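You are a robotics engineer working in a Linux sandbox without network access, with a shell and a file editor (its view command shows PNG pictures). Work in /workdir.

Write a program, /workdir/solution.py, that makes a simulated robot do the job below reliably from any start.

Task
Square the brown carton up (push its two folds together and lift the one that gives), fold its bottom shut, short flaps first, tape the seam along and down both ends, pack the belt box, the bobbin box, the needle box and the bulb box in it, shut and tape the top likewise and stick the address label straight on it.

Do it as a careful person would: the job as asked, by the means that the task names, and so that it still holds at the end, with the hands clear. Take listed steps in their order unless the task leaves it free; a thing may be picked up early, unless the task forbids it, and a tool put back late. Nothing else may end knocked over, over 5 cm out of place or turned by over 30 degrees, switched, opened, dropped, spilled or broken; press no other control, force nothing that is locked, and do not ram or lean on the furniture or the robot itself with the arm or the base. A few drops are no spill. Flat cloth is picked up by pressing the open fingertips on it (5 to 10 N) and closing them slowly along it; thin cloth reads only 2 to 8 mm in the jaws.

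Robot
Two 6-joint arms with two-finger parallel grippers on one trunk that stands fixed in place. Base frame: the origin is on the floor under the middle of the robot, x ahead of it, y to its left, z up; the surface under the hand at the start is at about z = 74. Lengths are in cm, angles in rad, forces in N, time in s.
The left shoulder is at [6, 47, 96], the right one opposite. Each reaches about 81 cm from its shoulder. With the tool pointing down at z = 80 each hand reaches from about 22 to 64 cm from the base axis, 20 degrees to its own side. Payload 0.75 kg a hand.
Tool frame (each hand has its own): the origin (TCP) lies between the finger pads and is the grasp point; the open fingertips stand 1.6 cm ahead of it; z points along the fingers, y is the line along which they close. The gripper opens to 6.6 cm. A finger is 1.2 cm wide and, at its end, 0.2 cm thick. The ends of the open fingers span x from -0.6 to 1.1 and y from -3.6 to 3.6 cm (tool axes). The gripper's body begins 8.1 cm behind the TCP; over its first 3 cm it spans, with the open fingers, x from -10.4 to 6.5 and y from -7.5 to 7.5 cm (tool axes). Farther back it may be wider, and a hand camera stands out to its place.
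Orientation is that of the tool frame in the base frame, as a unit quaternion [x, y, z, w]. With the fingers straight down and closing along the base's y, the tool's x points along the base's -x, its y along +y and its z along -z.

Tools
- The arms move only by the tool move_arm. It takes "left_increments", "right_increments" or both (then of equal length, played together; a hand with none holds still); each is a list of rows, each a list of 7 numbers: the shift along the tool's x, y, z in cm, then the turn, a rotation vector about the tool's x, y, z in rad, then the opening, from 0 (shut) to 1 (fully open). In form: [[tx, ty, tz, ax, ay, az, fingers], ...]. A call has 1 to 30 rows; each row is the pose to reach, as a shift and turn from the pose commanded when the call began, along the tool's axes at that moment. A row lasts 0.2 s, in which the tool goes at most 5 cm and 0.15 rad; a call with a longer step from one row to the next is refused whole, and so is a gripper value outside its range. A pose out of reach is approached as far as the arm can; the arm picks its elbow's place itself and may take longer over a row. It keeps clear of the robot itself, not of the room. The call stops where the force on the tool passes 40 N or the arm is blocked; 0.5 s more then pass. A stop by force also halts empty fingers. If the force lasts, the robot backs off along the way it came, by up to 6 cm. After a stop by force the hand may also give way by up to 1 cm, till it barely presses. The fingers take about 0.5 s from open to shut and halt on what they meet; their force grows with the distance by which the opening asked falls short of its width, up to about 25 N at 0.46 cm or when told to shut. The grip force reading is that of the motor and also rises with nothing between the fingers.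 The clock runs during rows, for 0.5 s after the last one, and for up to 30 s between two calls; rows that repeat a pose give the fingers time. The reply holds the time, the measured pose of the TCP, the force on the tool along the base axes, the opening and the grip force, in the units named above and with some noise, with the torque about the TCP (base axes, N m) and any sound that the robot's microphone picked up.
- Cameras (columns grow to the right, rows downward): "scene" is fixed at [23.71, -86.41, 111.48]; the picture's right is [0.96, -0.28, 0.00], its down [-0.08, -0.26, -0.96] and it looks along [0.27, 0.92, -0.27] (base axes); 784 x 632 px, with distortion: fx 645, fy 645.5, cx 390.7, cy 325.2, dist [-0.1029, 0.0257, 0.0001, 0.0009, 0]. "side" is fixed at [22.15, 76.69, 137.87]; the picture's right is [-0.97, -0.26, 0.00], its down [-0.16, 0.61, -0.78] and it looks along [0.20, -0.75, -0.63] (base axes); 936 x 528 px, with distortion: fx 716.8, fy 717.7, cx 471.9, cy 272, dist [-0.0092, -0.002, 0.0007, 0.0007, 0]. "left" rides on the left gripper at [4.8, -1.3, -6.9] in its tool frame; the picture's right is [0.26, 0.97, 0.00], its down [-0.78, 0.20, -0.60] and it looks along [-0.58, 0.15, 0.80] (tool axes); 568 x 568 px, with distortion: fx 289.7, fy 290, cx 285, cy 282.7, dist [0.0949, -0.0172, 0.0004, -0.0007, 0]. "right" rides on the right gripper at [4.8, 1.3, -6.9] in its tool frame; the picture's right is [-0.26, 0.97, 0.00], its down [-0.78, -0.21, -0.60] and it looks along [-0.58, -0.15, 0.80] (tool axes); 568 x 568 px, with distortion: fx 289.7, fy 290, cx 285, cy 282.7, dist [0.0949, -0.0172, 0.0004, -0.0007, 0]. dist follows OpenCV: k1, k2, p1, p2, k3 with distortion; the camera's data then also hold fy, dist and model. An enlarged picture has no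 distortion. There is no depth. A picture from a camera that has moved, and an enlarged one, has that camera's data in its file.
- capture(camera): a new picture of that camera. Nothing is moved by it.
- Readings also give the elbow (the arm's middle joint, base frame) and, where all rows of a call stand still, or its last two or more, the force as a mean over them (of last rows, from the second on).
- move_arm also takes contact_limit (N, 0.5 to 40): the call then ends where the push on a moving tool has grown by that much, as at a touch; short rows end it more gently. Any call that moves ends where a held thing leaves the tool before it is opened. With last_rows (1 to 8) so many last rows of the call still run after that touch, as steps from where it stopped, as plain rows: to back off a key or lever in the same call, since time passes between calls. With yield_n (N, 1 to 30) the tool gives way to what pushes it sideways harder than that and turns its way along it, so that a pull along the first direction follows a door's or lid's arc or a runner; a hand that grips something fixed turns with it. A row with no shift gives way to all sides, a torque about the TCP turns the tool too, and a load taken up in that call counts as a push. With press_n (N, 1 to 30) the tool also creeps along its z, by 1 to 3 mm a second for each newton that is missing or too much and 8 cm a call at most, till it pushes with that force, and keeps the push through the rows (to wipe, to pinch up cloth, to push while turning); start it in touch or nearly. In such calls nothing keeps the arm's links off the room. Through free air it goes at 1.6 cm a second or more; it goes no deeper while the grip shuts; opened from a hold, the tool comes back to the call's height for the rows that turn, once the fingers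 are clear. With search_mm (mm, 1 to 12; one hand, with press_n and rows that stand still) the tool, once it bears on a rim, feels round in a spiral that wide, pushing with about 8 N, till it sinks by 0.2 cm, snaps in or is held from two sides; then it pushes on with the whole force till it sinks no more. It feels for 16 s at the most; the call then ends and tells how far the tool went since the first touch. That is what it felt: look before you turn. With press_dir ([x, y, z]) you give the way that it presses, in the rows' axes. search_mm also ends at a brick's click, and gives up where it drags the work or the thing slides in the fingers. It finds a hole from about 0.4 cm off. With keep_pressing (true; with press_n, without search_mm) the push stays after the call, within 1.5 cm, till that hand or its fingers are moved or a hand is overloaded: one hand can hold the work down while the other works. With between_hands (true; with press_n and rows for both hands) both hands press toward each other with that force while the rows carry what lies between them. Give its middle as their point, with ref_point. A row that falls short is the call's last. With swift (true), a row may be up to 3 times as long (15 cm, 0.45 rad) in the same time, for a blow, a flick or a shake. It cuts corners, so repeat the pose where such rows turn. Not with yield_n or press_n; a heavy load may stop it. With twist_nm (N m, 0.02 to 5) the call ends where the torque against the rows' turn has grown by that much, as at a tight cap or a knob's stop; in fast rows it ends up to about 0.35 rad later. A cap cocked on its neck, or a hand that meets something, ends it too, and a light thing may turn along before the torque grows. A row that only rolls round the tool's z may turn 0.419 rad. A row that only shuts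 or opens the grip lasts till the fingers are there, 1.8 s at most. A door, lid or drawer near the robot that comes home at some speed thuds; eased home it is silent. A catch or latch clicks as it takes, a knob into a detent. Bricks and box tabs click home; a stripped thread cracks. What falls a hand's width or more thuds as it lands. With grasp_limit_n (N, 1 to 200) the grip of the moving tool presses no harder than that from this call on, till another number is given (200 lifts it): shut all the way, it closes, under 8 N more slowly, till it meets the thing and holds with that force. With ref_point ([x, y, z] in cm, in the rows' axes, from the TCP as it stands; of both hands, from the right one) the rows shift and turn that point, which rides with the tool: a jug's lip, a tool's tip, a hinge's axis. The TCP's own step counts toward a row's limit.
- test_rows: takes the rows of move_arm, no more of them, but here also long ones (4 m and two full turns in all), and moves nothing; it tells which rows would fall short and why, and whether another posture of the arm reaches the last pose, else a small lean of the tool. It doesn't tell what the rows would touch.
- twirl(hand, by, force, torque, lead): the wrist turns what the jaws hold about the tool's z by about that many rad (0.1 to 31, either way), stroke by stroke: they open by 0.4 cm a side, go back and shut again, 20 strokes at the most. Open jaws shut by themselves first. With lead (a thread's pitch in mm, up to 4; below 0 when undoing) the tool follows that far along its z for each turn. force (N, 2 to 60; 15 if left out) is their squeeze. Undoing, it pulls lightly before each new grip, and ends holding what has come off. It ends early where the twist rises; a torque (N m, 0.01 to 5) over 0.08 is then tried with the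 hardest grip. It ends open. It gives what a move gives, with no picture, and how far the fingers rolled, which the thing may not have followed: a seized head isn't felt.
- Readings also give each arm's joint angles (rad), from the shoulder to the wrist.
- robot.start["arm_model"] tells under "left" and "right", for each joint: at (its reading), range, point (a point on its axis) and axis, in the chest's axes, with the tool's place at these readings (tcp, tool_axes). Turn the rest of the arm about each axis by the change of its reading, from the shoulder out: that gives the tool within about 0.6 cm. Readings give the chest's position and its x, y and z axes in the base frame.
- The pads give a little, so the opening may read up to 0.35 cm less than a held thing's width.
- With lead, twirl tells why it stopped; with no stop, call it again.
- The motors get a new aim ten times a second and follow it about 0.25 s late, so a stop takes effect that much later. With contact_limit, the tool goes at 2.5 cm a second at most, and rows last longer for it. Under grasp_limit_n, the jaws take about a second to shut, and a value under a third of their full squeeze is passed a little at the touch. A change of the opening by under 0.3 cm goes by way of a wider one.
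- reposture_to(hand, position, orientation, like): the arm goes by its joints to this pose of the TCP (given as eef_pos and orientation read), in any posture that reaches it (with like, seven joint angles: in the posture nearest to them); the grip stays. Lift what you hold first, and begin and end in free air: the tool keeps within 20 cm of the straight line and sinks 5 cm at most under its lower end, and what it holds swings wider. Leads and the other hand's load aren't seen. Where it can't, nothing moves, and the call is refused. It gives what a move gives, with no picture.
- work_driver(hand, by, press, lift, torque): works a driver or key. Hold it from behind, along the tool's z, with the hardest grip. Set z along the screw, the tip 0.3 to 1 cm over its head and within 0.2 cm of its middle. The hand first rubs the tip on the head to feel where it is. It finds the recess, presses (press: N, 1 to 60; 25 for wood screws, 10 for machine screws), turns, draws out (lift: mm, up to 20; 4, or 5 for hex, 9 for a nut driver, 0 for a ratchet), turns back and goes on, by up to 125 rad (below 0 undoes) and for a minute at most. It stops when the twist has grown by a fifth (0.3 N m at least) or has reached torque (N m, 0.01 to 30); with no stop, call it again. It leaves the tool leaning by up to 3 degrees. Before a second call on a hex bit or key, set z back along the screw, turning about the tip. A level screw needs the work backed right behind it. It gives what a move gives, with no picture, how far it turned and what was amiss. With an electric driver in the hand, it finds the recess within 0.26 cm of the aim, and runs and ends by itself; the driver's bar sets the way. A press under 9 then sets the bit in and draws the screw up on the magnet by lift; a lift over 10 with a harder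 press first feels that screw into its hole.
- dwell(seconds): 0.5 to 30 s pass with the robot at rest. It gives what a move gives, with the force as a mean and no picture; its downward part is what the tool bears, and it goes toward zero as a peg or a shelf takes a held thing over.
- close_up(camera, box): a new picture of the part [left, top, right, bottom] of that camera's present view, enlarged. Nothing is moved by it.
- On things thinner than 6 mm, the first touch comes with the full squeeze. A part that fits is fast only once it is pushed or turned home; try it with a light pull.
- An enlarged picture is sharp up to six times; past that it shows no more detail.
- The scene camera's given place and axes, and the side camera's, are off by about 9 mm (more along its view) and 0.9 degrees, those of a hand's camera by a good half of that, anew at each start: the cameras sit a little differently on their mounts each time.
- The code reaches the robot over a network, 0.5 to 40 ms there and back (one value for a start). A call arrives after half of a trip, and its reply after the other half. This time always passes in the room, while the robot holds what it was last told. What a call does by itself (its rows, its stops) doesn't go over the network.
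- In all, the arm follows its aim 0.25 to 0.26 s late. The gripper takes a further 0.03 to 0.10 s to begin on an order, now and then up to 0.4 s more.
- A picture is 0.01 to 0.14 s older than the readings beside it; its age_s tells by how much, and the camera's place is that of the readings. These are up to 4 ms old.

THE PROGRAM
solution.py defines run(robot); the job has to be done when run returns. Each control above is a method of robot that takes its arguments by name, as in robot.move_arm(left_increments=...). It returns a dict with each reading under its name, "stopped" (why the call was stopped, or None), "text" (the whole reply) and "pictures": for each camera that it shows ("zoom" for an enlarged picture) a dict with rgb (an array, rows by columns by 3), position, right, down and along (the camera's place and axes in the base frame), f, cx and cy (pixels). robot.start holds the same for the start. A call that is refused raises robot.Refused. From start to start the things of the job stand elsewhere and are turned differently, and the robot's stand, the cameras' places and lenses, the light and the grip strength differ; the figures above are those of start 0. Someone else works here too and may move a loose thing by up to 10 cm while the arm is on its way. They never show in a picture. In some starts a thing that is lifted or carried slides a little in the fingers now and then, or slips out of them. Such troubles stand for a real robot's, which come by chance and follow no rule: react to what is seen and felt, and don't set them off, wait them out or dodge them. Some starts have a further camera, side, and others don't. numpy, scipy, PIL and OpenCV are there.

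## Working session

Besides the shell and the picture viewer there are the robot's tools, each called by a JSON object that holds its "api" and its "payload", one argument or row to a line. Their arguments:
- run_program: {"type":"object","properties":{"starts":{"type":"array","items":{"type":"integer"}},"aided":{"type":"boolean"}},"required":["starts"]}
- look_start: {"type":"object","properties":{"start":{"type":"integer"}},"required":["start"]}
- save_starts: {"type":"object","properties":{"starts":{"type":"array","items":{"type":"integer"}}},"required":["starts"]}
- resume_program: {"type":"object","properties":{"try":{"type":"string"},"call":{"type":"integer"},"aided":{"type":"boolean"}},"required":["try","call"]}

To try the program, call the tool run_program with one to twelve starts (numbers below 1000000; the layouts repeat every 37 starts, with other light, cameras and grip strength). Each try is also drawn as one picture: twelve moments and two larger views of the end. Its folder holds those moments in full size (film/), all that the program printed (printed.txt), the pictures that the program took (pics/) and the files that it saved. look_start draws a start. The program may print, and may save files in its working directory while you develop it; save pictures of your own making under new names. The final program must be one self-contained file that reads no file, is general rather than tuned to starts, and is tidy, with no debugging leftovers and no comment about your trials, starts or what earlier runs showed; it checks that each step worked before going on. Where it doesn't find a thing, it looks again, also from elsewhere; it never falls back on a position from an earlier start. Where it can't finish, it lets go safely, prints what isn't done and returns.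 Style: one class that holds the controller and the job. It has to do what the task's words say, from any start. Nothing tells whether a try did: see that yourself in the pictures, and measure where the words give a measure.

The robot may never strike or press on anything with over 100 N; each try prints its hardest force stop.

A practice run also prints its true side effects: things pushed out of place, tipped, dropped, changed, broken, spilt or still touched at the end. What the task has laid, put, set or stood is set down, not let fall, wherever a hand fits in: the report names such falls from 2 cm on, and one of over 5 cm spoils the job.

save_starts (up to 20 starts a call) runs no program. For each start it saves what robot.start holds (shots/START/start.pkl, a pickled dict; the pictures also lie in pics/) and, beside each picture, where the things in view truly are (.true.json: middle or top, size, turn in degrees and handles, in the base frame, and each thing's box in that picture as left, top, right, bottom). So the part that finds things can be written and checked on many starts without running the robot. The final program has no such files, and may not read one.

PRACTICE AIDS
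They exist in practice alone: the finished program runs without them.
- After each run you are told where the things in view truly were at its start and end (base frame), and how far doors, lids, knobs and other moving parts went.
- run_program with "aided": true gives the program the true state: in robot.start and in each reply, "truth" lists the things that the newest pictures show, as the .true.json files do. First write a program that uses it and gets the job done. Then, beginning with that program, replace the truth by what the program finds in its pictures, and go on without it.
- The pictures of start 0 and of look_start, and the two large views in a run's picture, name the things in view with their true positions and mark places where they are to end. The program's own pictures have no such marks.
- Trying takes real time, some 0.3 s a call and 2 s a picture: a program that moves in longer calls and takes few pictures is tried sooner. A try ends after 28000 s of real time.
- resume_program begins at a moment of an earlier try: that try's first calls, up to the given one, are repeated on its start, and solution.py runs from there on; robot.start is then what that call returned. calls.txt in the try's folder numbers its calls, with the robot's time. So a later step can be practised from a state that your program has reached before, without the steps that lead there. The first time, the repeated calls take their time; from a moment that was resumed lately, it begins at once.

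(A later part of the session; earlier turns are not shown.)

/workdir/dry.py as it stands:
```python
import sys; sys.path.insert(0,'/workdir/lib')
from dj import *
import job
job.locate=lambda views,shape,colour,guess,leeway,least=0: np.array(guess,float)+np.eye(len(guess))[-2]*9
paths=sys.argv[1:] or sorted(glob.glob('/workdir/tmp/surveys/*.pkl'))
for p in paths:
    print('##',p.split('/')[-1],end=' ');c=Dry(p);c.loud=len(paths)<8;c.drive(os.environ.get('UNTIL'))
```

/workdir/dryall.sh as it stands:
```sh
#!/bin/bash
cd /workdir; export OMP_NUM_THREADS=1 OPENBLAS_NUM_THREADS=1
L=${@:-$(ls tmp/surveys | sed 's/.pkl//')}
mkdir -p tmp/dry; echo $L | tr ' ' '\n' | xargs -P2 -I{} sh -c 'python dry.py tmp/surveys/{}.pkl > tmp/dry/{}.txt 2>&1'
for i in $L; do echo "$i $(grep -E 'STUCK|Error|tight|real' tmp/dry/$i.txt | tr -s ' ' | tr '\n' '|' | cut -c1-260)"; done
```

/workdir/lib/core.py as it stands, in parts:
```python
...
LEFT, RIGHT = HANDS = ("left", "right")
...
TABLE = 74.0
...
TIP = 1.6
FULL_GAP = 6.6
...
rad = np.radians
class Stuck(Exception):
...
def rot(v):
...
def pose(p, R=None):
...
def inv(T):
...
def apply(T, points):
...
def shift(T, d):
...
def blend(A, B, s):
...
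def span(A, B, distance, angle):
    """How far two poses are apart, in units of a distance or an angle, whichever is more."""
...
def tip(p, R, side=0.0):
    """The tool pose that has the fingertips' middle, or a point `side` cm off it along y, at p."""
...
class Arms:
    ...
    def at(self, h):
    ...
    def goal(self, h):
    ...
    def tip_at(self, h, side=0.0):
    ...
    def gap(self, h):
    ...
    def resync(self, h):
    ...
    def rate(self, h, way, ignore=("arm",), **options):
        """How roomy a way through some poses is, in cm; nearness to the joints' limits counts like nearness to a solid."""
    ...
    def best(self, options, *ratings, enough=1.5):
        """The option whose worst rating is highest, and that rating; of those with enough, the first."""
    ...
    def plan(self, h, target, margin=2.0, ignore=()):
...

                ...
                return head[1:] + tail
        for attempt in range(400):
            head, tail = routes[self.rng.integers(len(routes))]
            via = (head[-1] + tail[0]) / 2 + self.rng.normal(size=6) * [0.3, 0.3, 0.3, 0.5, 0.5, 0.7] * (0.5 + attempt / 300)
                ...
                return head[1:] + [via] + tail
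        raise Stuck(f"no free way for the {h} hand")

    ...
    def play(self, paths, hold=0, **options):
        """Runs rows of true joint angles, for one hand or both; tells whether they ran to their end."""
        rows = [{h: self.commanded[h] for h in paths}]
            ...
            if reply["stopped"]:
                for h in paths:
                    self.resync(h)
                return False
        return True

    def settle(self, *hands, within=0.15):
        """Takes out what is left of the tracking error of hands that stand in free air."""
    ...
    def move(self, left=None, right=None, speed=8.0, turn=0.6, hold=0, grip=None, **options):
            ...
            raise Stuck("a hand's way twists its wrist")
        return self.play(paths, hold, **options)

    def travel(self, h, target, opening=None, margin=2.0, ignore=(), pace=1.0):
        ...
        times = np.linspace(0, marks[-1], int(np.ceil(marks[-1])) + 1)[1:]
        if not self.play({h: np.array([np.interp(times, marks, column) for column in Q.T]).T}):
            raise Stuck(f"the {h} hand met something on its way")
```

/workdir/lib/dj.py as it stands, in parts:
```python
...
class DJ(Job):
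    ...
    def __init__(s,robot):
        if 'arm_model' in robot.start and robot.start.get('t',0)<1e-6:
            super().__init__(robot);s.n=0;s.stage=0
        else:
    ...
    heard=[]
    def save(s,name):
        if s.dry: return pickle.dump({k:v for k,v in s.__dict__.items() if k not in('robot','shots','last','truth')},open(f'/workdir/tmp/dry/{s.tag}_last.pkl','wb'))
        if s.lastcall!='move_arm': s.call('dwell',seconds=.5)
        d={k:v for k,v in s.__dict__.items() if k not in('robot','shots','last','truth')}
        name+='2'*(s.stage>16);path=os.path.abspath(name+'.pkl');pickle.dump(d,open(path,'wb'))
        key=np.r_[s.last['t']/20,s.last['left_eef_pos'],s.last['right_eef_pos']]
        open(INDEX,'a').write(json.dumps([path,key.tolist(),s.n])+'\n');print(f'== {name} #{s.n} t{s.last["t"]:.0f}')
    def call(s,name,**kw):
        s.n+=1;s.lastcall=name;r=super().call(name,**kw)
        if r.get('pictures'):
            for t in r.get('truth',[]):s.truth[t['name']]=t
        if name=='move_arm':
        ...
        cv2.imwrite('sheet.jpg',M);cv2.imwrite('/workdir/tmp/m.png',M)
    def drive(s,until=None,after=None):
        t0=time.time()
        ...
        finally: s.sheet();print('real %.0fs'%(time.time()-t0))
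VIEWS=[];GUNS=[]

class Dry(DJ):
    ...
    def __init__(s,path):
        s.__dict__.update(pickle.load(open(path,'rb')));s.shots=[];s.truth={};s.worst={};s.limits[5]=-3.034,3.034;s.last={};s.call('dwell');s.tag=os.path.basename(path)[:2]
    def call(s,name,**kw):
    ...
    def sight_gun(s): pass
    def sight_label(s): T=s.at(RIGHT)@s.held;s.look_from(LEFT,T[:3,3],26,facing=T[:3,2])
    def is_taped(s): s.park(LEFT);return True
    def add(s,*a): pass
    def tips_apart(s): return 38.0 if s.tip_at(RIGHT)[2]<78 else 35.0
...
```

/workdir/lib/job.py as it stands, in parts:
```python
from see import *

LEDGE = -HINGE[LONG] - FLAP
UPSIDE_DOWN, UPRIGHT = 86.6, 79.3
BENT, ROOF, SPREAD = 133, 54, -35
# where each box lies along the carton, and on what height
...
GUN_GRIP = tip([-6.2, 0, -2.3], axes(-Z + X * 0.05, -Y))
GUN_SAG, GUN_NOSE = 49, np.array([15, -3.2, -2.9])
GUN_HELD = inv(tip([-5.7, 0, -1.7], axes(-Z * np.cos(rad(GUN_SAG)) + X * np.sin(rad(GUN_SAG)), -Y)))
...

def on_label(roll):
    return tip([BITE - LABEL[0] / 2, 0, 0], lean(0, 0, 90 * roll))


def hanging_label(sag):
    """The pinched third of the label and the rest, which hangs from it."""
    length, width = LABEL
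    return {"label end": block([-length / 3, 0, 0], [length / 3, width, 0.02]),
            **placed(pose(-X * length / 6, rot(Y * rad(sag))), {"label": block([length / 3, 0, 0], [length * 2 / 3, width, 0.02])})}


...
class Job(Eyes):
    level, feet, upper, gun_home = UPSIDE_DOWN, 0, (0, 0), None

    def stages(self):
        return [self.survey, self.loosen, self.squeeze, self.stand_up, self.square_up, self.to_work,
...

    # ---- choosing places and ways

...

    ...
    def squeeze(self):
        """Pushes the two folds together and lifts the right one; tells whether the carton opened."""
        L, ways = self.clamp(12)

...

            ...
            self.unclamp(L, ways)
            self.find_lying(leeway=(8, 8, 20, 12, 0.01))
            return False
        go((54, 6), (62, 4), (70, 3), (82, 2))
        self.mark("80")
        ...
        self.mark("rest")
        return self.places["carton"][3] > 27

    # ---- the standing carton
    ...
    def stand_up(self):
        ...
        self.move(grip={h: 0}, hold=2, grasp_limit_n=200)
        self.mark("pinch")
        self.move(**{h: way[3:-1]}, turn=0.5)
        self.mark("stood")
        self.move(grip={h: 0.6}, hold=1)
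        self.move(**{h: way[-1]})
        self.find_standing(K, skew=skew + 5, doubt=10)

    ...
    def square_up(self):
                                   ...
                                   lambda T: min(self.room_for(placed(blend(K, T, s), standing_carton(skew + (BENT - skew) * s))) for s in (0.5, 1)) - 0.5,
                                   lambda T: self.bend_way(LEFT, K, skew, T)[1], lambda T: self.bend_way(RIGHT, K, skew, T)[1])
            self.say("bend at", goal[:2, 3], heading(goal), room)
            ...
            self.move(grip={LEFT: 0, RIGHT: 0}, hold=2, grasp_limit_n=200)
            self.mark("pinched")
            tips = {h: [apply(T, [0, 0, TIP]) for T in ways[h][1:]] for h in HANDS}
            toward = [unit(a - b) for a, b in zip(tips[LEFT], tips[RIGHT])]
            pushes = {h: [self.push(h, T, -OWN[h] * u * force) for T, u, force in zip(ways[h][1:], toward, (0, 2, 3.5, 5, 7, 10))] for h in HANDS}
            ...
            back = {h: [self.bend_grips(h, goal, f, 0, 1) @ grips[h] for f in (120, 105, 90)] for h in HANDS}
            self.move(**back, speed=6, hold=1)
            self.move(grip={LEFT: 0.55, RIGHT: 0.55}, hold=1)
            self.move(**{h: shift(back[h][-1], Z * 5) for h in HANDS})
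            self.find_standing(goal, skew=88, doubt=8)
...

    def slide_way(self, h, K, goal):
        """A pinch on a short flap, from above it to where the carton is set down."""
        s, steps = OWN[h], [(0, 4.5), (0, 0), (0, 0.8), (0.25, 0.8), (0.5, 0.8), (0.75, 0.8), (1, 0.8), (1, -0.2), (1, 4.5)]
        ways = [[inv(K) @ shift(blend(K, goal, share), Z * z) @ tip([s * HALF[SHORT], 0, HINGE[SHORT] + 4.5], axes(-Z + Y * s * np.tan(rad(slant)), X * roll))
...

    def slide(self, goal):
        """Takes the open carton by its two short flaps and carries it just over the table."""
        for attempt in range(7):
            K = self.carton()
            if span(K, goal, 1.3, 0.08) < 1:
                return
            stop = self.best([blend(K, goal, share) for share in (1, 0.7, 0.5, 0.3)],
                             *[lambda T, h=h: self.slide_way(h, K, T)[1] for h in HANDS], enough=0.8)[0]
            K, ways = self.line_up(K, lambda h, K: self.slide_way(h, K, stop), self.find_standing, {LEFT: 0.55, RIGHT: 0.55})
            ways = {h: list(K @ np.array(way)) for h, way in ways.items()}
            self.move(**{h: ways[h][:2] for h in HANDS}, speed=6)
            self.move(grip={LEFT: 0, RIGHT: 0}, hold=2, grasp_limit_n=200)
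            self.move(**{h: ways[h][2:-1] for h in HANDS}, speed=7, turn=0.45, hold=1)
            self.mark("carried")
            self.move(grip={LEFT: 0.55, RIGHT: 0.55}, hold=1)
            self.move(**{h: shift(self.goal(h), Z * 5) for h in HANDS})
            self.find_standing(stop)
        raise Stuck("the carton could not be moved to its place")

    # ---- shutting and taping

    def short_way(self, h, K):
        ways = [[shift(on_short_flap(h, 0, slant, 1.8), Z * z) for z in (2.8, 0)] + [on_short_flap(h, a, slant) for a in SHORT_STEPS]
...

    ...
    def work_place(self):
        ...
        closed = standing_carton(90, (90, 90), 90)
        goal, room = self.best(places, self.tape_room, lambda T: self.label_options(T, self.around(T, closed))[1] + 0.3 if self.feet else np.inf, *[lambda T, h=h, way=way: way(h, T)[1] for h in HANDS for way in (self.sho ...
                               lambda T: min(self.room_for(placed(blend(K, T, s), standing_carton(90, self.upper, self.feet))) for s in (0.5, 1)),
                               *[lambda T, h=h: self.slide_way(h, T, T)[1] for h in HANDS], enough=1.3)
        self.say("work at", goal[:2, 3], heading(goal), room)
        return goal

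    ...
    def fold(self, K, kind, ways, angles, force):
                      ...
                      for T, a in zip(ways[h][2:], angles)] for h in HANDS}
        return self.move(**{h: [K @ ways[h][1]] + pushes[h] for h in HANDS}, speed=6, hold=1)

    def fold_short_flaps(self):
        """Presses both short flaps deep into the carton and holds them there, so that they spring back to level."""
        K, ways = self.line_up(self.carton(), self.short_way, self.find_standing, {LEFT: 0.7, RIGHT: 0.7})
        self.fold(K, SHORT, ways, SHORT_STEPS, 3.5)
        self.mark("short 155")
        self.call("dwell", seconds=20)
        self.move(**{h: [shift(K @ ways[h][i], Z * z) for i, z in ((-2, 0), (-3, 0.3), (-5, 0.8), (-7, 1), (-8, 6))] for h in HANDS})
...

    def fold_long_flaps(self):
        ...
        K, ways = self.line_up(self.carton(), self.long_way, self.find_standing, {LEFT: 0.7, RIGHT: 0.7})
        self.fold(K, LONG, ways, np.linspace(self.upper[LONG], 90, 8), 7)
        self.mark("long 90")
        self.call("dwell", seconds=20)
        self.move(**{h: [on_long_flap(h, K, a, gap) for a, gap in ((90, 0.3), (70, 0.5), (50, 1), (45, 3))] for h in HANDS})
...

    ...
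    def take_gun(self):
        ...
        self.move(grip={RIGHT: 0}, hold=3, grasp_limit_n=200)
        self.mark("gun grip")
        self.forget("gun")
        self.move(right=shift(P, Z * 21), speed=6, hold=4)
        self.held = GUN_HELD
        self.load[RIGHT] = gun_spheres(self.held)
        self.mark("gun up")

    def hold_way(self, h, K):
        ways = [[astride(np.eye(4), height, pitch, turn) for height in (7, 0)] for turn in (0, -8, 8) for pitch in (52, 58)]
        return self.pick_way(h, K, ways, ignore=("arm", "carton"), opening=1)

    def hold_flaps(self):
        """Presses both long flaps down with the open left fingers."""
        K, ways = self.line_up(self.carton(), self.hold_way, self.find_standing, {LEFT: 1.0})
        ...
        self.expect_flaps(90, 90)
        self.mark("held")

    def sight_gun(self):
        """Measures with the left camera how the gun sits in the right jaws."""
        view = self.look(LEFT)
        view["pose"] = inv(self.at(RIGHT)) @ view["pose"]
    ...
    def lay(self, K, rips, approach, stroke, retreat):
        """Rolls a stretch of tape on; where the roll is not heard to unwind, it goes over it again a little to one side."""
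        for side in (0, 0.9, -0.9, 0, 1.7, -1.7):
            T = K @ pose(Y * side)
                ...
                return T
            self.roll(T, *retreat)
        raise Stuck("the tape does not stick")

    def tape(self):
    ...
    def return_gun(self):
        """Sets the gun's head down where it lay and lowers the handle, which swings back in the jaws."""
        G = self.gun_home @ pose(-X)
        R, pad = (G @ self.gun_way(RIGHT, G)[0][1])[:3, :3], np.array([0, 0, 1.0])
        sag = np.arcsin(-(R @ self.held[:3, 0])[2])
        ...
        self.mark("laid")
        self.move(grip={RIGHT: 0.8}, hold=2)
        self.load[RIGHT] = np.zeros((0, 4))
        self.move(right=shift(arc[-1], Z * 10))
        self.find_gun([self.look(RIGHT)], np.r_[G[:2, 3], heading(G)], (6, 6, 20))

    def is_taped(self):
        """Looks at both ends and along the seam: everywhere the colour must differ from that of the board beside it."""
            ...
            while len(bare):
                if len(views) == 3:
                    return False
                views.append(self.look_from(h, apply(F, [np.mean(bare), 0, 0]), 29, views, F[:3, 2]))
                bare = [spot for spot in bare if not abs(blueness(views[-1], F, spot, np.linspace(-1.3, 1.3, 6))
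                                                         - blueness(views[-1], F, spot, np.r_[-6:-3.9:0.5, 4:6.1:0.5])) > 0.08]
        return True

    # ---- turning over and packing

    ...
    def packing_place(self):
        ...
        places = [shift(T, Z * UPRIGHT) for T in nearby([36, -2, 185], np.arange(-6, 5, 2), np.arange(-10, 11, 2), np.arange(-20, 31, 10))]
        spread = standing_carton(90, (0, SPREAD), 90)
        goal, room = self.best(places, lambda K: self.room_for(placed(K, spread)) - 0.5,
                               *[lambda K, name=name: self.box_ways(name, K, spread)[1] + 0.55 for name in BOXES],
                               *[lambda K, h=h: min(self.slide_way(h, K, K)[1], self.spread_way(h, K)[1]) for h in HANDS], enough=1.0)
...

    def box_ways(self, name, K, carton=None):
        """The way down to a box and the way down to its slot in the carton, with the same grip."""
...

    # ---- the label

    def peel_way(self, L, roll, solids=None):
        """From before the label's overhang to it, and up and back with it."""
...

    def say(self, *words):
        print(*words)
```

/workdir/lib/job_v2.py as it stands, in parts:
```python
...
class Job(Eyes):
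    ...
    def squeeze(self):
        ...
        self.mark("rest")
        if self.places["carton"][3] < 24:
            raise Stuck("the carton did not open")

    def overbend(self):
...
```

```bash
cd /workdir; cp lib/job.py lib/job_v3.py; python - <<'E'
s=open('lib/core.py').read()
s=s.replace('''        raise Stuck(f"no free way for the {h} hand")''','''        if margin > 0.3:
            return self.plan(h, target, margin - 1, ignore)
        raise Stuck(f"no free way for the {h} hand")''')
s=s.replace('for attempt in range(400):\n            head, tail','for attempt in range(250):\n            head, tail')
s=s.replace('''"""Runs rows of true joint angles, for one hand or both; tells whether they ran to their end."""''','''"""Runs rows of true joint angles, for one hand or both."""''')
s=s.replace('''                for h in paths:
                    self.resync(h)
                return False
        return True
''','''                for h in paths:
                    self.resync(h)
                raise Stuck(f"a move was stopped ({reply['stopped']})")
''')
s=s.replace("        return self.play(paths, hold, **options)","        self.play(paths, hold, **options)")
s=s.replace('''        if not self.play({h: np.array([np.interp(times, marks, column) for column in Q.T]).T}):
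            raise Stuck(f"the {h} hand met something on its way")''','''        self.play({h: np.array([np.interp(times, marks, column) for column in Q.T]).T})''')
open('lib/core.py','w').write(s)

s=open('lib/job.py').read()
a=s.index('    def stages(self):');b=s.index('    # ---- choosing places')
s=s[:a]+'''    def steps(self):
        """What there is to do, how it is done, and how many steps to go back where it fails."""
        def shut(side):
            return [(f"move the carton to shut its {side}", self.to_work, 0), (f"fold the short {side} flaps", self.fold_short_flaps, 1),
                    (f"fold the long {side} flaps", self.fold_long_flaps, 1), ("take the tape gun", self.take_gun, 0),
                    (f"hold the {side} shut", self.hold_flaps, 1), (f"tape the {side}", self.tape, 2),
                    ("put the tape gun back", self.return_gun, 0), (f"check the {side}'s tape", self.check_tape, 4)]

        return [("find the things", self.survey, 0), ("ease the carton's creases", self.loosen, 0), ("push its folds together", self.squeeze, 1),
                ("stand it up", self.stand_up, 0), ("square it", self.square_up, 0), *shut("bottom"),
                ("turn the carton over", self.turn_over, 0), ("spread its flaps", self.spread_flaps, 0),
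                *[(f"pack the {name}", partial(self.pack_box, name), 0) for name in BOXES], *shut("top"),
                ("take the address label", self.take_label, 0), ("lay it on the carton", self.lay_label, 1), ("press it on", self.press_label, 0)]

    def work(self):
        steps, failures = self.steps(), Counter()
        while self.done < len(steps):
            what, step, back = steps[self.done]
            try:
                step()
                self.done += 1
                self.save(what)
            except (Stuck, self.robot.Refused) as trouble:
                print(f"Could not {what}: {trouble}.")
                self.trouble(what)
                failures[self.done] += 1
                self.let_go()
                if failures[self.done] > 3:
                    print("Not done:", "; ".join(what for what, _, _ in steps[self.done:]) + ".")
                    return
                self.done -= back
        print("The carton is packed, taped and labelled.")

    def let_go(self):
        """Puts down what the hands hold and takes them out of the way."""
        actions = [self.set_back, *[partial(self.withdraw, h) for h in HANDS], self.return_gun, *[partial(self.park, h) for h in HANDS]]
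        for action in actions:
            with suppress(Stuck, self.robot.Refused):
                action()

    def set_back(self):
        """Takes a held thing back along the way by which it was lifted, and lets go of it there."""
        ways, self.way_back = self.way_back, {}
        if ways and all(self.gap(h) > self.held_width - 0.8 for h in ways):
            h = next(iter(ways))
            i = int(np.argmin([span(self.at(h), T, 5, 0.5) for T in ways[h]]))
            if len(ways) == 1:
                self.travel(h, ways[h][i], margin=1, ignore=self.held_name)
            self.move(**{h: way[i::-1] for h, way in ways.items()}, speed=5, hold=1)

    def withdraw(self, h):
        """Backs a hand out of whatever it touches; unless it has the tape gun, it opens a little first."""
        if not (h == RIGHT and self.has_gun()):
            self.move(grip={h: min(self.gap(h) / FULL_GAP + 0.15, 1)}, hold=2)
            self.load[h] = np.zeros((0, 4))
        T = self.goal(h)
        ways = [[T, shift(T, Z * up - T[:3, 2] * back), shift(T, Z * (up + rise) - T[:3, 2] * back)]
                for rise in (7, 3) for up, back in ((1, 4), (3, 1), (1, 1))]
        self.move(**{h: self.best(ways, lambda way: self.rate(h, way[1:], ("carton",)), enough=0.5)[0]}, speed=5)

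    def lift(self, name, width, **ways):
        """Checks that the shut jaws hold a thing that wide, and notes the way by which it can be set back."""
        if any(not width - 0.6 < self.gap(h) < width + 0.4 or self.gap(h) < width / 4 for h in ways):
            raise Stuck(f"the jaws missed the {name}")
        self.way_back, self.held_name, self.held_width = ways, name, width

    def release(self, **openings):
        self.move(grip=openings, hold=2)
        self.way_back = {}
        for h in openings:
            self.load[h] = np.zeros((0, 4))

'''+s[b:]
s=s.replace("    level, feet, upper, gun_home = UPSIDE_DOWN, 0, (0, 0), None\n","    level, feet, upper, gun_home, done, way_back, gun_out = UPSIDE_DOWN, 0, (0, 0), None, 0, {}, False\n")
s=s.replace("from see import *\n","from see import *\nfrom collections import Counter\nfrom contextlib import suppress\nfrom functools import partial\n")
# squeeze raises
s=s.replace('''"""Pushes the two folds together and lifts the right one; tells whether the carton opened."""''','''"""Pushes the two folds together and lifts the right one."""''')
s=s.replace('''            self.find_lying(leeway=(8, 8, 20, 12, 0.01))
            return False
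''','''            self.find_lying(leeway=(8, 8, 20, 12, 0.01))
            raise Stuck("the carton did not open")
''')
s=s.replace('''        return self.places["carton"][3] > 27
''','''        if self.places["carton"][3] < 24:
            raise Stuck("the carton fell flat again")
''')
s=s.replace('''        self.mark("pinch")
        self.move(**{h: way[3:-1]}, turn=0.5)
        self.mark("stood")
        self.move(grip={h: 0.6}, hold=1)
''','''        self.mark("pinch")
        self.lift("carton", BOARD, **{h: way[2:-1]})
        self.move(**{h: way[3:-1]}, turn=0.5)
        self.mark("stood")
        self.release(**{h: 0.6})
''')
s=s.replace('''lambda T: self.bend_way(LEFT, K, skew, T)[1], lambda T: self.bend_way(RIGHT, K, skew, T)[1])''','''*[lambda T, h=h: self.slide_way(h, T, T)[1] for h in HANDS],
                                   *[lambda T, h=h: self.bend_way(h, K, skew, T)[1] for h in HANDS], enough=1.2)''')
s=s.replace('''            self.mark("pinched")
''','''            self.mark("pinched")
            self.lift("carton", BOARD, **{h: ways[h][1:] for h in HANDS})
''')
s=s.replace('''            self.move(**back, speed=6, hold=1)
            self.move(grip={LEFT: 0.55, RIGHT: 0.55}, hold=1)
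''','''            self.move(**back, speed=6, hold=1)
            self.release(left=0.55, right=0.55)
''')
a=s.index('    def slide(self, goal):');b=s.index('    # ---- shutting and taping')
s=s[:a]+'''    def slide(self, goal):
        """Takes the open carton by its short flaps and carries it just over the table; where only one hand reaches, that drags it."""
        for attempt in range(7):
            K = self.carton()
            if span(K, goal, 1.3, 0.08) < 1:
                return
            hands = [h for h in HANDS if self.slide_way(h, K, K)[1] > -1] or HANDS
            shares = (1, 0.7, 0.5, 0.3) if len(hands) == 2 else (0.4, 0.2)
            stop = self.best([blend(K, goal, share) for share in shares], *[lambda T, h=h: self.slide_way(h, K, T)[1] for h in hands], enough=0.6)[0]
            K, ways = self.line_up(K, lambda h, K: self.slide_way(h, K, stop, len(hands) - 1), self.find_standing, dict.fromkeys(hands, 0.55))
            ways = {h: list(K @ np.array(way)) for h, way in ways.items()}
            self.move(**{h: ways[h][:2] for h in hands}, speed=6)
            self.move(grip=dict.fromkeys(hands, 0), hold=2, grasp_limit_n=200)
            self.lift("carton", BOARD, **{h: ways[h][1:-1] for h in hands})
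            self.move(**{h: ways[h][2:-1] for h in hands}, speed=7, turn=0.45, hold=1)
            self.mark("carried")
            self.release(**dict.fromkeys(hands, 0.55))
            self.move(**{h: ways[h][-1] for h in hands})
            self.find_standing(stop)
        raise Stuck("the carton does not get to its place")

'''+s[b:]
s=s.replace('''    def slide_way(self, h, K, goal):
        """A pinch on a short flap, from above it to where the carton is set down."""
        s, steps = OWN[h], [(0, 4.5), (0, 0), (0, 0.8), (0.25, 0.8), (0.5, 0.8), (0.75, 0.8), (1, 0.8), (1, -0.2), (1, 4.5)]''','''    def slide_way(self, h, K, goal, lifted=True):
        """A pinch on a short flap, from above it to where the carton is set down."""
        s, steps = OWN[h], [(0, 4.5), (0, 0), *[(share, 0.8 * lifted) for share in np.linspace(0, 1, 5)], (1, -0.2), (1, 4.5)]''')
s=s.replace('''        return self.move(**{h: [K @ ways[h][1]] + pushes[h] for h in HANDS}, speed=6, hold=1)
''','''        self.move(**{h: [K @ ways[h][1]] + pushes[h] for h in HANDS}, speed=6, hold=1)
        short = max(self.tip_at(h)[2] - apply(K @ ways[h][-1], Z * TIP)[2] for h in HANDS)
        self.say("fold short by", short)
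        return short < 1.6
''')
s=s.replace('''        self.fold(K, SHORT, ways, SHORT_STEPS, 3.5)
        self.mark("short 155")
''','''        folded = self.fold(K, SHORT, ways, SHORT_STEPS, 3.5)
        self.mark("short 155")
''')
s=s.replace('''        self.fold(K, LONG, ways, np.linspace(self.upper[LONG], 90, 8), 7)
        self.mark("long 90")
''','''        if not self.fold(K, LONG, ways, np.linspace(self.upper[LONG], 90, 8), 7):
            raise Stuck("they do not go down")
        self.mark("long 90")
''')
s=s.replace("        folded = self.fold(","        self.fold(")
s=s.replace('''        self.mark("gun grip")
        self.forget("gun")
        self.move(right=shift(P, Z * 21), speed=6, hold=4)
        self.held = GUN_HELD
        self.load[RIGHT] = gun_spheres(self.held)
        self.mark("gun up")
''','''        self.mark("gun grip")
        self.lift("tape gun", GUN_WIDTH, right=[P])
        self.way_back, self.gun_out, self.held = {}, True, GUN_HELD
        self.forget("gun")
        self.move(right=shift(P, Z * 21), speed=6, hold=4)
        self.load[RIGHT] = gun_spheres(self.held)
        self.mark("gun up")
        if not self.has_gun():
            raise Stuck("it slipped from the jaws")

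    def has_gun(self):
        return self.gun_out and self.gap(RIGHT) > GUN_WIDTH - 0.8
''')
s=s.replace("GUN_SAG, GUN_NOSE = 49,","GUN_WIDTH, GUN_SAG, GUN_NOSE = 2.3, 49,")
s=s.replace('''        self.mark("held")
''','''        self.mark("held")
        self.say("held at", self.tip_at(LEFT)[2] - self.level - TOP)
        if self.tip_at(LEFT)[2] > self.level + TOP + 1.6:
            raise Stuck("the flaps do not go down")
''')
s=s.replace('''            self.roll(T, *retreat)
        raise Stuck("the tape does not stick")
''','''            self.say("no rips at", side, stroke[0])
            self.roll(T, *retreat)
        if approach:
            self.roll(K, *approach)
        self.roll(K, *stroke)
        return K
''')
s=s.replace("for side in (0, 0.9, -0.9, 0, 1.7, -1.7):","for side in (0, 0.9, -0.9, 1.7, -1.7):")
s=s.replace('''        G = self.gun_home @ pose(-X)
''','''        if not self.has_gun():
            return
        G = self.gun_home @ pose(-X)
''')
s=s.replace('''        self.move(grip={RIGHT: 0.8}, hold=2)
        self.load[RIGHT] = np.zeros((0, 4))
        self.move(right=shift(arc[-1], Z * 10))''','''        self.release(right=0.8)
        self.gun_out = False
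        self.move(right=shift(arc[-1], Z * 10))''')
s=s.replace("    def is_taped(self):","    def check_tape(self):")
s=s.replace('''                if len(views) == 3:
                    return False
''','''                if len(views) == 3:
                    raise Stuck("a stretch of the seam is bare")
''')
s=s.replace('''> 0.08]
        return True
''','''> 0.08]
''')
# packing
a=s.index('    def box_ways(');b=s.index('    # ---- the label')
s=s[:a]+'''    def box_grips(self, name):
        """The grips that have room at a box, each with its way down to it."""
        (length, width, height), x = BOXES[name][1], self.places[name]
        B = frame(x[:2], x[2], TRAY_FLOOR + height / 2)
        grips = [tip([offset, 0, height / 2 - 1.25], lean(0, pitch)) for offset in (0, 0.8, 1.6, -0.8) for pitch in (76, 70, 64, 83, 90)]
        options = [(grip, [shift(B @ frame((0, 0), turn) @ grip, Z * z) for z in (6, 3, 0)]) for grip in grips for turn in (0, 180, 172, 188)]
        return [option for option in options if self.rate_pick(name, option[1], self.around(np.eye(4), {})) > -1.5]

    def rate_pick(self, name, way, solids):
        return self.rate(LEFT, way, ("arm", name), opening=(BOXES[name][1][1] + 1.6) / FULL_GAP, touch=("tray", "table"), solids=solids)

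    def box_ways(self, name, K, grips, carton=None):
        """A grip, the way down to a box and the way down to its slot in the carton."""
        (length, width, height), (slot, floor) = BOXES[name][1], SLOTS[name]
        solids = self.solids if carton is None else self.around(K, carton)
        seat = pose([slot, 0, floor + height / 2 - UPRIGHT], rot(-Y * rad(7) * np.sign(slot)) @ rot(Z * np.pi / 2))
        options = ((grip, pick, [K @ shift(seat @ grip, [0, side, z]) for z in np.linspace(TABLE + 19.5 - floor, 0, 7)])
                   for side in (0, 0.6, 1.2) for grip, pick in grips)
        return self.best(options, lambda o: self.rate(LEFT, o[2], ("arm", *BOXES), opening=(width + 0.8) / FULL_GAP, solids=solids),
                         lambda o: self.rate_pick(name, o[1], solids), enough=0.8)

    def pack_box(self, name):
        length, width, height = BOXES[name][1]

        def find():
            return self.find_box(name, self.glances(LEFT), self.places[name], (12, 12, 30))

        def choose(h, B):
            option, room = self.box_ways(name, self.carton(), self.box_grips(name))
            if option is None:
                raise Stuck("the hand has no room at it")
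            return self.in_frame(B, option[1], room)

        self.line_up(find(), choose, find, {LEFT: 1.0})
        (grip, pick, place), room = self.box_ways(name, self.carton(), self.box_grips(name))
        self.say(name, "room", room, self.places[name])
        self.travel(LEFT, pick[0], margin=1)
        self.move(left=pick[1], grip={LEFT: min((width + 1.6) / FULL_GAP, 1)})
        self.creep(LEFT, blend(pick[1], pick[2], 0.6), pick[2])
        self.move(grip={LEFT: 0}, hold=4, grasp_limit_n=14)
        self.mark("gripped", [LEFT])
        self.lift(name, width, left=pick[::-1])
        self.forget(name)
        self.load[LEFT] = np.c_[apply(inv(grip), np.outer((-1, 0, 1), X * (length - width) / 2)), np.full(3, width / 2 + 0.3)]
        self.move(left=pick[0])
        self.travel(LEFT, place[0], margin=1.5)
        self.settle(LEFT)
        self.move(left=place[1:-1])
        self.creep(LEFT, blend(place[-2], place[-1], 0.6))
        self.move(left=self.push(LEFT, place[-1], -2 * Z), speed=3, hold=1)
        if self.gap(LEFT) < width - 0.8:
            raise Stuck("it slipped from the jaws")
        self.release(left=(width + 0.6) / FULL_GAP)
        self.move(left=place[-2::-1], speed=12)
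        self.move(grip={LEFT: 1.0})
        self.boxes("up")

'''+s[b:]
s=s.replace('''        spread = standing_carton(90, (0, SPREAD), 90)
''','''        spread, grips = standing_carton(90, (0, SPREAD), 90), {name: self.box_grips(name) for name in BOXES}
''')
s=s.replace("self.box_ways(name, K, spread)[1] + 0.55 for name in BOXES]","self.box_ways(name, K, grips[name], spread)[1] + 0.55 for name in BOXES]")
# label
s=s.replace('''def on_label(roll):
    return tip([BITE - LABEL[0] / 2, 0, 0], lean(0, 0, 90 * roll))
''','')
s=s.replace("\n\n\n\n\ndef hanging","\n\n\ndef hanging")
a=s.index('    def peel_way(');b=s.index('    def say(')
s=s[:a]+'''    def peel_way(self, L, grip, solids=None):
        """From before the label's overhang to it, and up and back with it."""
        ways = [[label_at(BITE - LABEL[0] / 2 + ahead, z, pitch) @ grip for ahead, z in ((-4, 1), (-2.2, 0), (0, 0), (0, 0.8), (-1.5, 3), (-4, 11))]
                for pitch in (32, 38, 26, 44)]
        return self.pick_way(RIGHT, L, ways, 1.0, touch=("feeder",), opening=0.5, solids=solids)

    def label_way(self, K, grip, solids=None):
        """The way that lands the label's free end on the carton first, and then draws the fingers out from under it."""
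        free = LABEL[0] - BITE
        steps = [(LABEL[0] / 2 - free * np.cos(a), free * np.sin(a) + z) for a, z in zip(rad([43, 43, 36, 24, 12, 7]), (3, 0, 0, 0, 0, 0))]
        ways = [[K @ LABEL_SPOT @ label_at(*step, pitch) @ grip for step in steps + [(-6, 1.8), (-8, 2.4), (-8, 6)]] for pitch in (32, 38, 44)]
        return self.pick_way(RIGHT, np.eye(4), ways, 1.0, touch=("carton",), opening=0.2, solids=solids, load=np.zeros((0, 4)))

    def label_grip(self, K, solids=None):
        """The grip on the label that leaves the hand most room at both the feeder and the carton, and that room."""
        L = frame(self.places["address label"][:2], self.places["address label"][2], LABEL_HEIGHT)
        grips = [tip([BITE - LABEL[0] / 2, 0, 0], lean(turn, 0, roll)) for turn in (0, 12, -12, 24, -24, 36, -36) for roll in (90, -90)]
        return self.best(grips, lambda grip: self.peel_way(L, grip, solids)[1], lambda grip: self.label_way(K, grip, solids)[1], enough=1.0)

    def take_label(self):
        """Pinches the label's overhang and draws it off the feeder."""
        self.park(LEFT)
        x = self.places["address label"]
        above = self.look_from(RIGHT, [*x[:2], LABEL_HEIGHT])
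        L = self.find_label([above, self.look("scene")], x, (12, 12, 30))
        grip = self.label_grip(self.carton())[0]
        L, ways = self.line_up(L, lambda h, L: self.peel_way(L, grip),
                               lambda: self.find_label([self.look(RIGHT), above], self.places["address label"], (12, 12, 30)), {RIGHT: 0.8})
        way = list(L @ np.array(ways[RIGHT]))
        self.say("label", self.places["address label"], grip[:3, 2])
        self.move(right=way[1], grip={RIGHT: 0.45}, speed=5)
        self.creep(RIGHT, blend(way[1], way[2], 0.6), way[2])
        self.move(right=way[3], grip={RIGHT: 0}, speed=1.5, hold=3, grasp_limit_n=200)
        self.mark("label pinched")
        self.move(right=way[4:], speed=4)
        self.held = inv(grip)
        self.load[RIGHT] = np.c_[apply(self.held, [(x, y, -1 - x / 4) for x in (-4, 0, 4.5) for y in (-2.8, 2.8)]), np.full(6, 1.5)]
        self.mark("label up")

    def sight_label(self):
        """Measures with the left camera how the label sits in the right jaws."""
        T, views = self.at(RIGHT) @ self.held, []
        for attempt in range(3):
            views.append(self.look_from(LEFT, T[:3, 3], 26, views, T[:3, 2]))
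            x, tally = fit_outline(views[-1:], lambda x: placed(T @ frame(x[:2], x[2]), hanging_label(x[3])), [0, 0, 0, 14], [0.7, 0.7, 6, 4], "white",
                                   reaches=(40, 24, 14, 8, 5, 4))
            self.say("label in hand", x, tally)
            if tally[0, 0] > max(0.65 * tally[0, 1], 20):
                self.held = self.held @ frame(x[:2], x[2])
                return
        raise Stuck("the label is not in the jaws")

    def lay_label(self):
        """Lays the label on the carton's top, along the seam; the left hand holds the carton while the right one lets go."""
        self.travel(RIGHT, self.label_way(self.carton(), inv(self.held))[0][0], margin=1.5, pace=0.5)
        self.sight_label()
        self.load[RIGHT] = np.zeros((0, 4))
        K = self.find_standing()
        way = self.label_way(K, inv(self.held))[0]
        self.move(right=way[0], speed=4)
        self.settle(RIGHT)
        self.creep(RIGHT, *way[1:6])
        self.mark("label laid")
        pin = self.best([[beside_seam(K, z, along) for z in (3, 0)] for along in (-2, -5, 1, 3)],
                        lambda way: self.rate(LEFT, way, ("carton",), opening=0))[0]
        self.travel(LEFT, pin[0], opening=0, margin=1)
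        self.move(left=self.push(LEFT, pin[1], -12 * Z), speed=5)
        self.release(right=0.18)
        self.move(right=way[6:], speed=3)
        self.mark("label free")
        self.move(left=shift(pin[0], Z * 3))
        self.park(LEFT)

    def press_label(self):
        """Finds the label on the carton and presses it on all over, with the open and with the shut fingers."""
        spot = self.carton() @ LABEL_SPOT
        views = [self.look_from(RIGHT, spot[:3, 3]), self.look("scene")]
        x = self.find("address label", RIGHT, lambda: placed(pose(Z * (spot[2, 3] - LABEL_HEIGHT)), LABEL_SHAPE), "white",
                      np.r_[spot[:2, 3], heading(spot)], (6, 6, 30), views)
        spot = frame(x[:2], x[2], spot[2, 3])
        self.say("label off by", (inv(self.find_standing() @ LABEL_SPOT) @ spot)[:2, 3], heading(inv(self.carton() @ LABEL_SPOT) @ spot))
        rows = [[tip([along, 0, 1.2], lean(turn, pitch)) for along in np.linspace(-4.6, 4.6, 5)] for pitch in (65, 55, 75, 45) for turn in (0, 180)]
        dabs = spot @ np.array(self.pick_way(RIGHT, spot, rows, touch=("carton",), opening=0.75)[0])
        self.travel(RIGHT, shift(dabs[0], Z * 2), opening=0.75, margin=1.5)
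        for opening, row in ((0.75, dabs), (0, dabs[::-1])):
            self.move(grip={RIGHT: opening}, hold=2)
            self.move(right=[P for T in row for P in (T, *(self.push(RIGHT, shift(T, -Z * 1.2), -force * Z) for force in (9, 10)), T)], speed=5)
        self.move(right=shift(dabs[0], Z * 5))
        self.park(RIGHT)
        self.mark("label stuck")

'''+s[b:]
s=s.replace("self.label_options(T, self.around(T, closed))","self.label_grip(T, self.around(T, closed))")
open('lib/job.py','w').write(s)

s=open('lib/dj.py').read()
a=s.index("    def drive(s");b=s.index("VIEWS=[]")
s=s[:a]+'''    def trouble(s,what):
        print('   at',s.n,[f'{x.name}:{x.lineno}' for x in traceback.extract_tb(sys.exc_info()[2])][1:])
        if s.dry: raise Done()
        if hasattr(s,'scene_view'): s.snap('trouble');pickle.dump(VIEWS[-8:],open(f'trouble_{s.n}.pkl','wb'))
        s.troubles=getattr(s,'troubles',0)+1
        if s.troubles>s.patience: raise Done()
    patience=5;until=None
    def drive(s,until=None):
        t0=time.time();s.until=until;s.troubles=0
        try: s.work()
        except Done: pass
        finally: s.sheet();print('real %.0fs'%(time.time()-t0))
class Done(Exception): pass
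'''+s[b:]
a=s.index("    def save(s,name):");b=s.index("    def call(s,name,**kw):")
s=s[:a]+'''    def save(s,name):
        d=lambda:{k:v for k,v in s.__dict__.items() if k not in('robot','shots','last','truth','shoot','loud','until','guns','watch','patience')}
        if s.dry: pickle.dump(d(),open(f'/workdir/tmp/dry/{s.tag}_last.pkl','wb'))
        else:
            if s.lastcall!='move_arm': s.call('dwell',seconds=.5)
            path=os.path.abspath(f's{s.n}.pkl');pickle.dump(d(),open(path,'wb'))
            key=np.r_[s.last['t']/20,s.last['left_eef_pos'],s.last['right_eef_pos']]
            open(INDEX,'a').write(json.dumps([path,key.tolist(),s.n])+'\\n');print(f'== {s.done} {name} #{s.n}')
        if s.until and s.until in name: raise Done()
'''+s[b:]
s=s.replace("super().__init__(robot);s.n=0;s.stage=0","super().__init__(robot);s.n=0")
s=s.replace("s.last={};s.call('dwell');","s.last={};s.robot=Shell(0);s.robot.Refused=KeyboardInterrupt;s.done=s.done or 1;s.call('dwell');")
s=s.replace("    def is_taped(s): s.park(LEFT);return True\n","    def check_tape(s): s.park(LEFT)\n    def lift(s,*a,**k): pass\n    def has_gun(s): return s.gun_out\n    def gap(s,h): return 6.6\n    def fold(s,*a): super().fold(*a);return True\n")
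s=s.replace("def sight_label(s): T=s.at(RIGHT)@s.held;","def sight_label(s): T=s.at(RIGHT)@s.held;")
open('lib/dj.py','w').write(s)
E
sed -i 's/STUCK|Error/Could not|   at |Error/' dryall.sh; ./dryall.sh 02 06 09 19 27 30
```

```text
02 real 26s|
06 real 35s|
09 real 31s|
19  tight clamp {'r:gun roll 4': 0.2, 'r:gun roll 5': 0.2, 'r:gun roll 6': 0.2}|real 25s|
27 real 25s|
30 real 32s|
```

```bash
cd /workdir; cat solution.py; wc -l lib/*.py; ls runs | tail -5
```

```text
import sys; sys.path.insert(0,'/workdir/lib')
from dj import *
def run(robot):
    c=DJ(robot);c.guns=0;c.watch=0;c.loud=True;c.shoot='all'
    c.drive()
    print(c.truth.get('address label'),c.truth.get('brown carton'))
    43 lib/base.py
   423 lib/core.py
    90 lib/ctl.py
   105 lib/dev.py
   142 lib/dj.py
    18 lib/dj_v1.py
   945 lib/job.py
    30 lib/job0.py
   175 lib/job_v1.py
   266 lib/job_v2.py
   850 lib/job_v3.py
   400 lib/see.py
    26 lib/vis.py
  3513 total
087_start3
088_start3
089_start3
090_start3
states.txt
```

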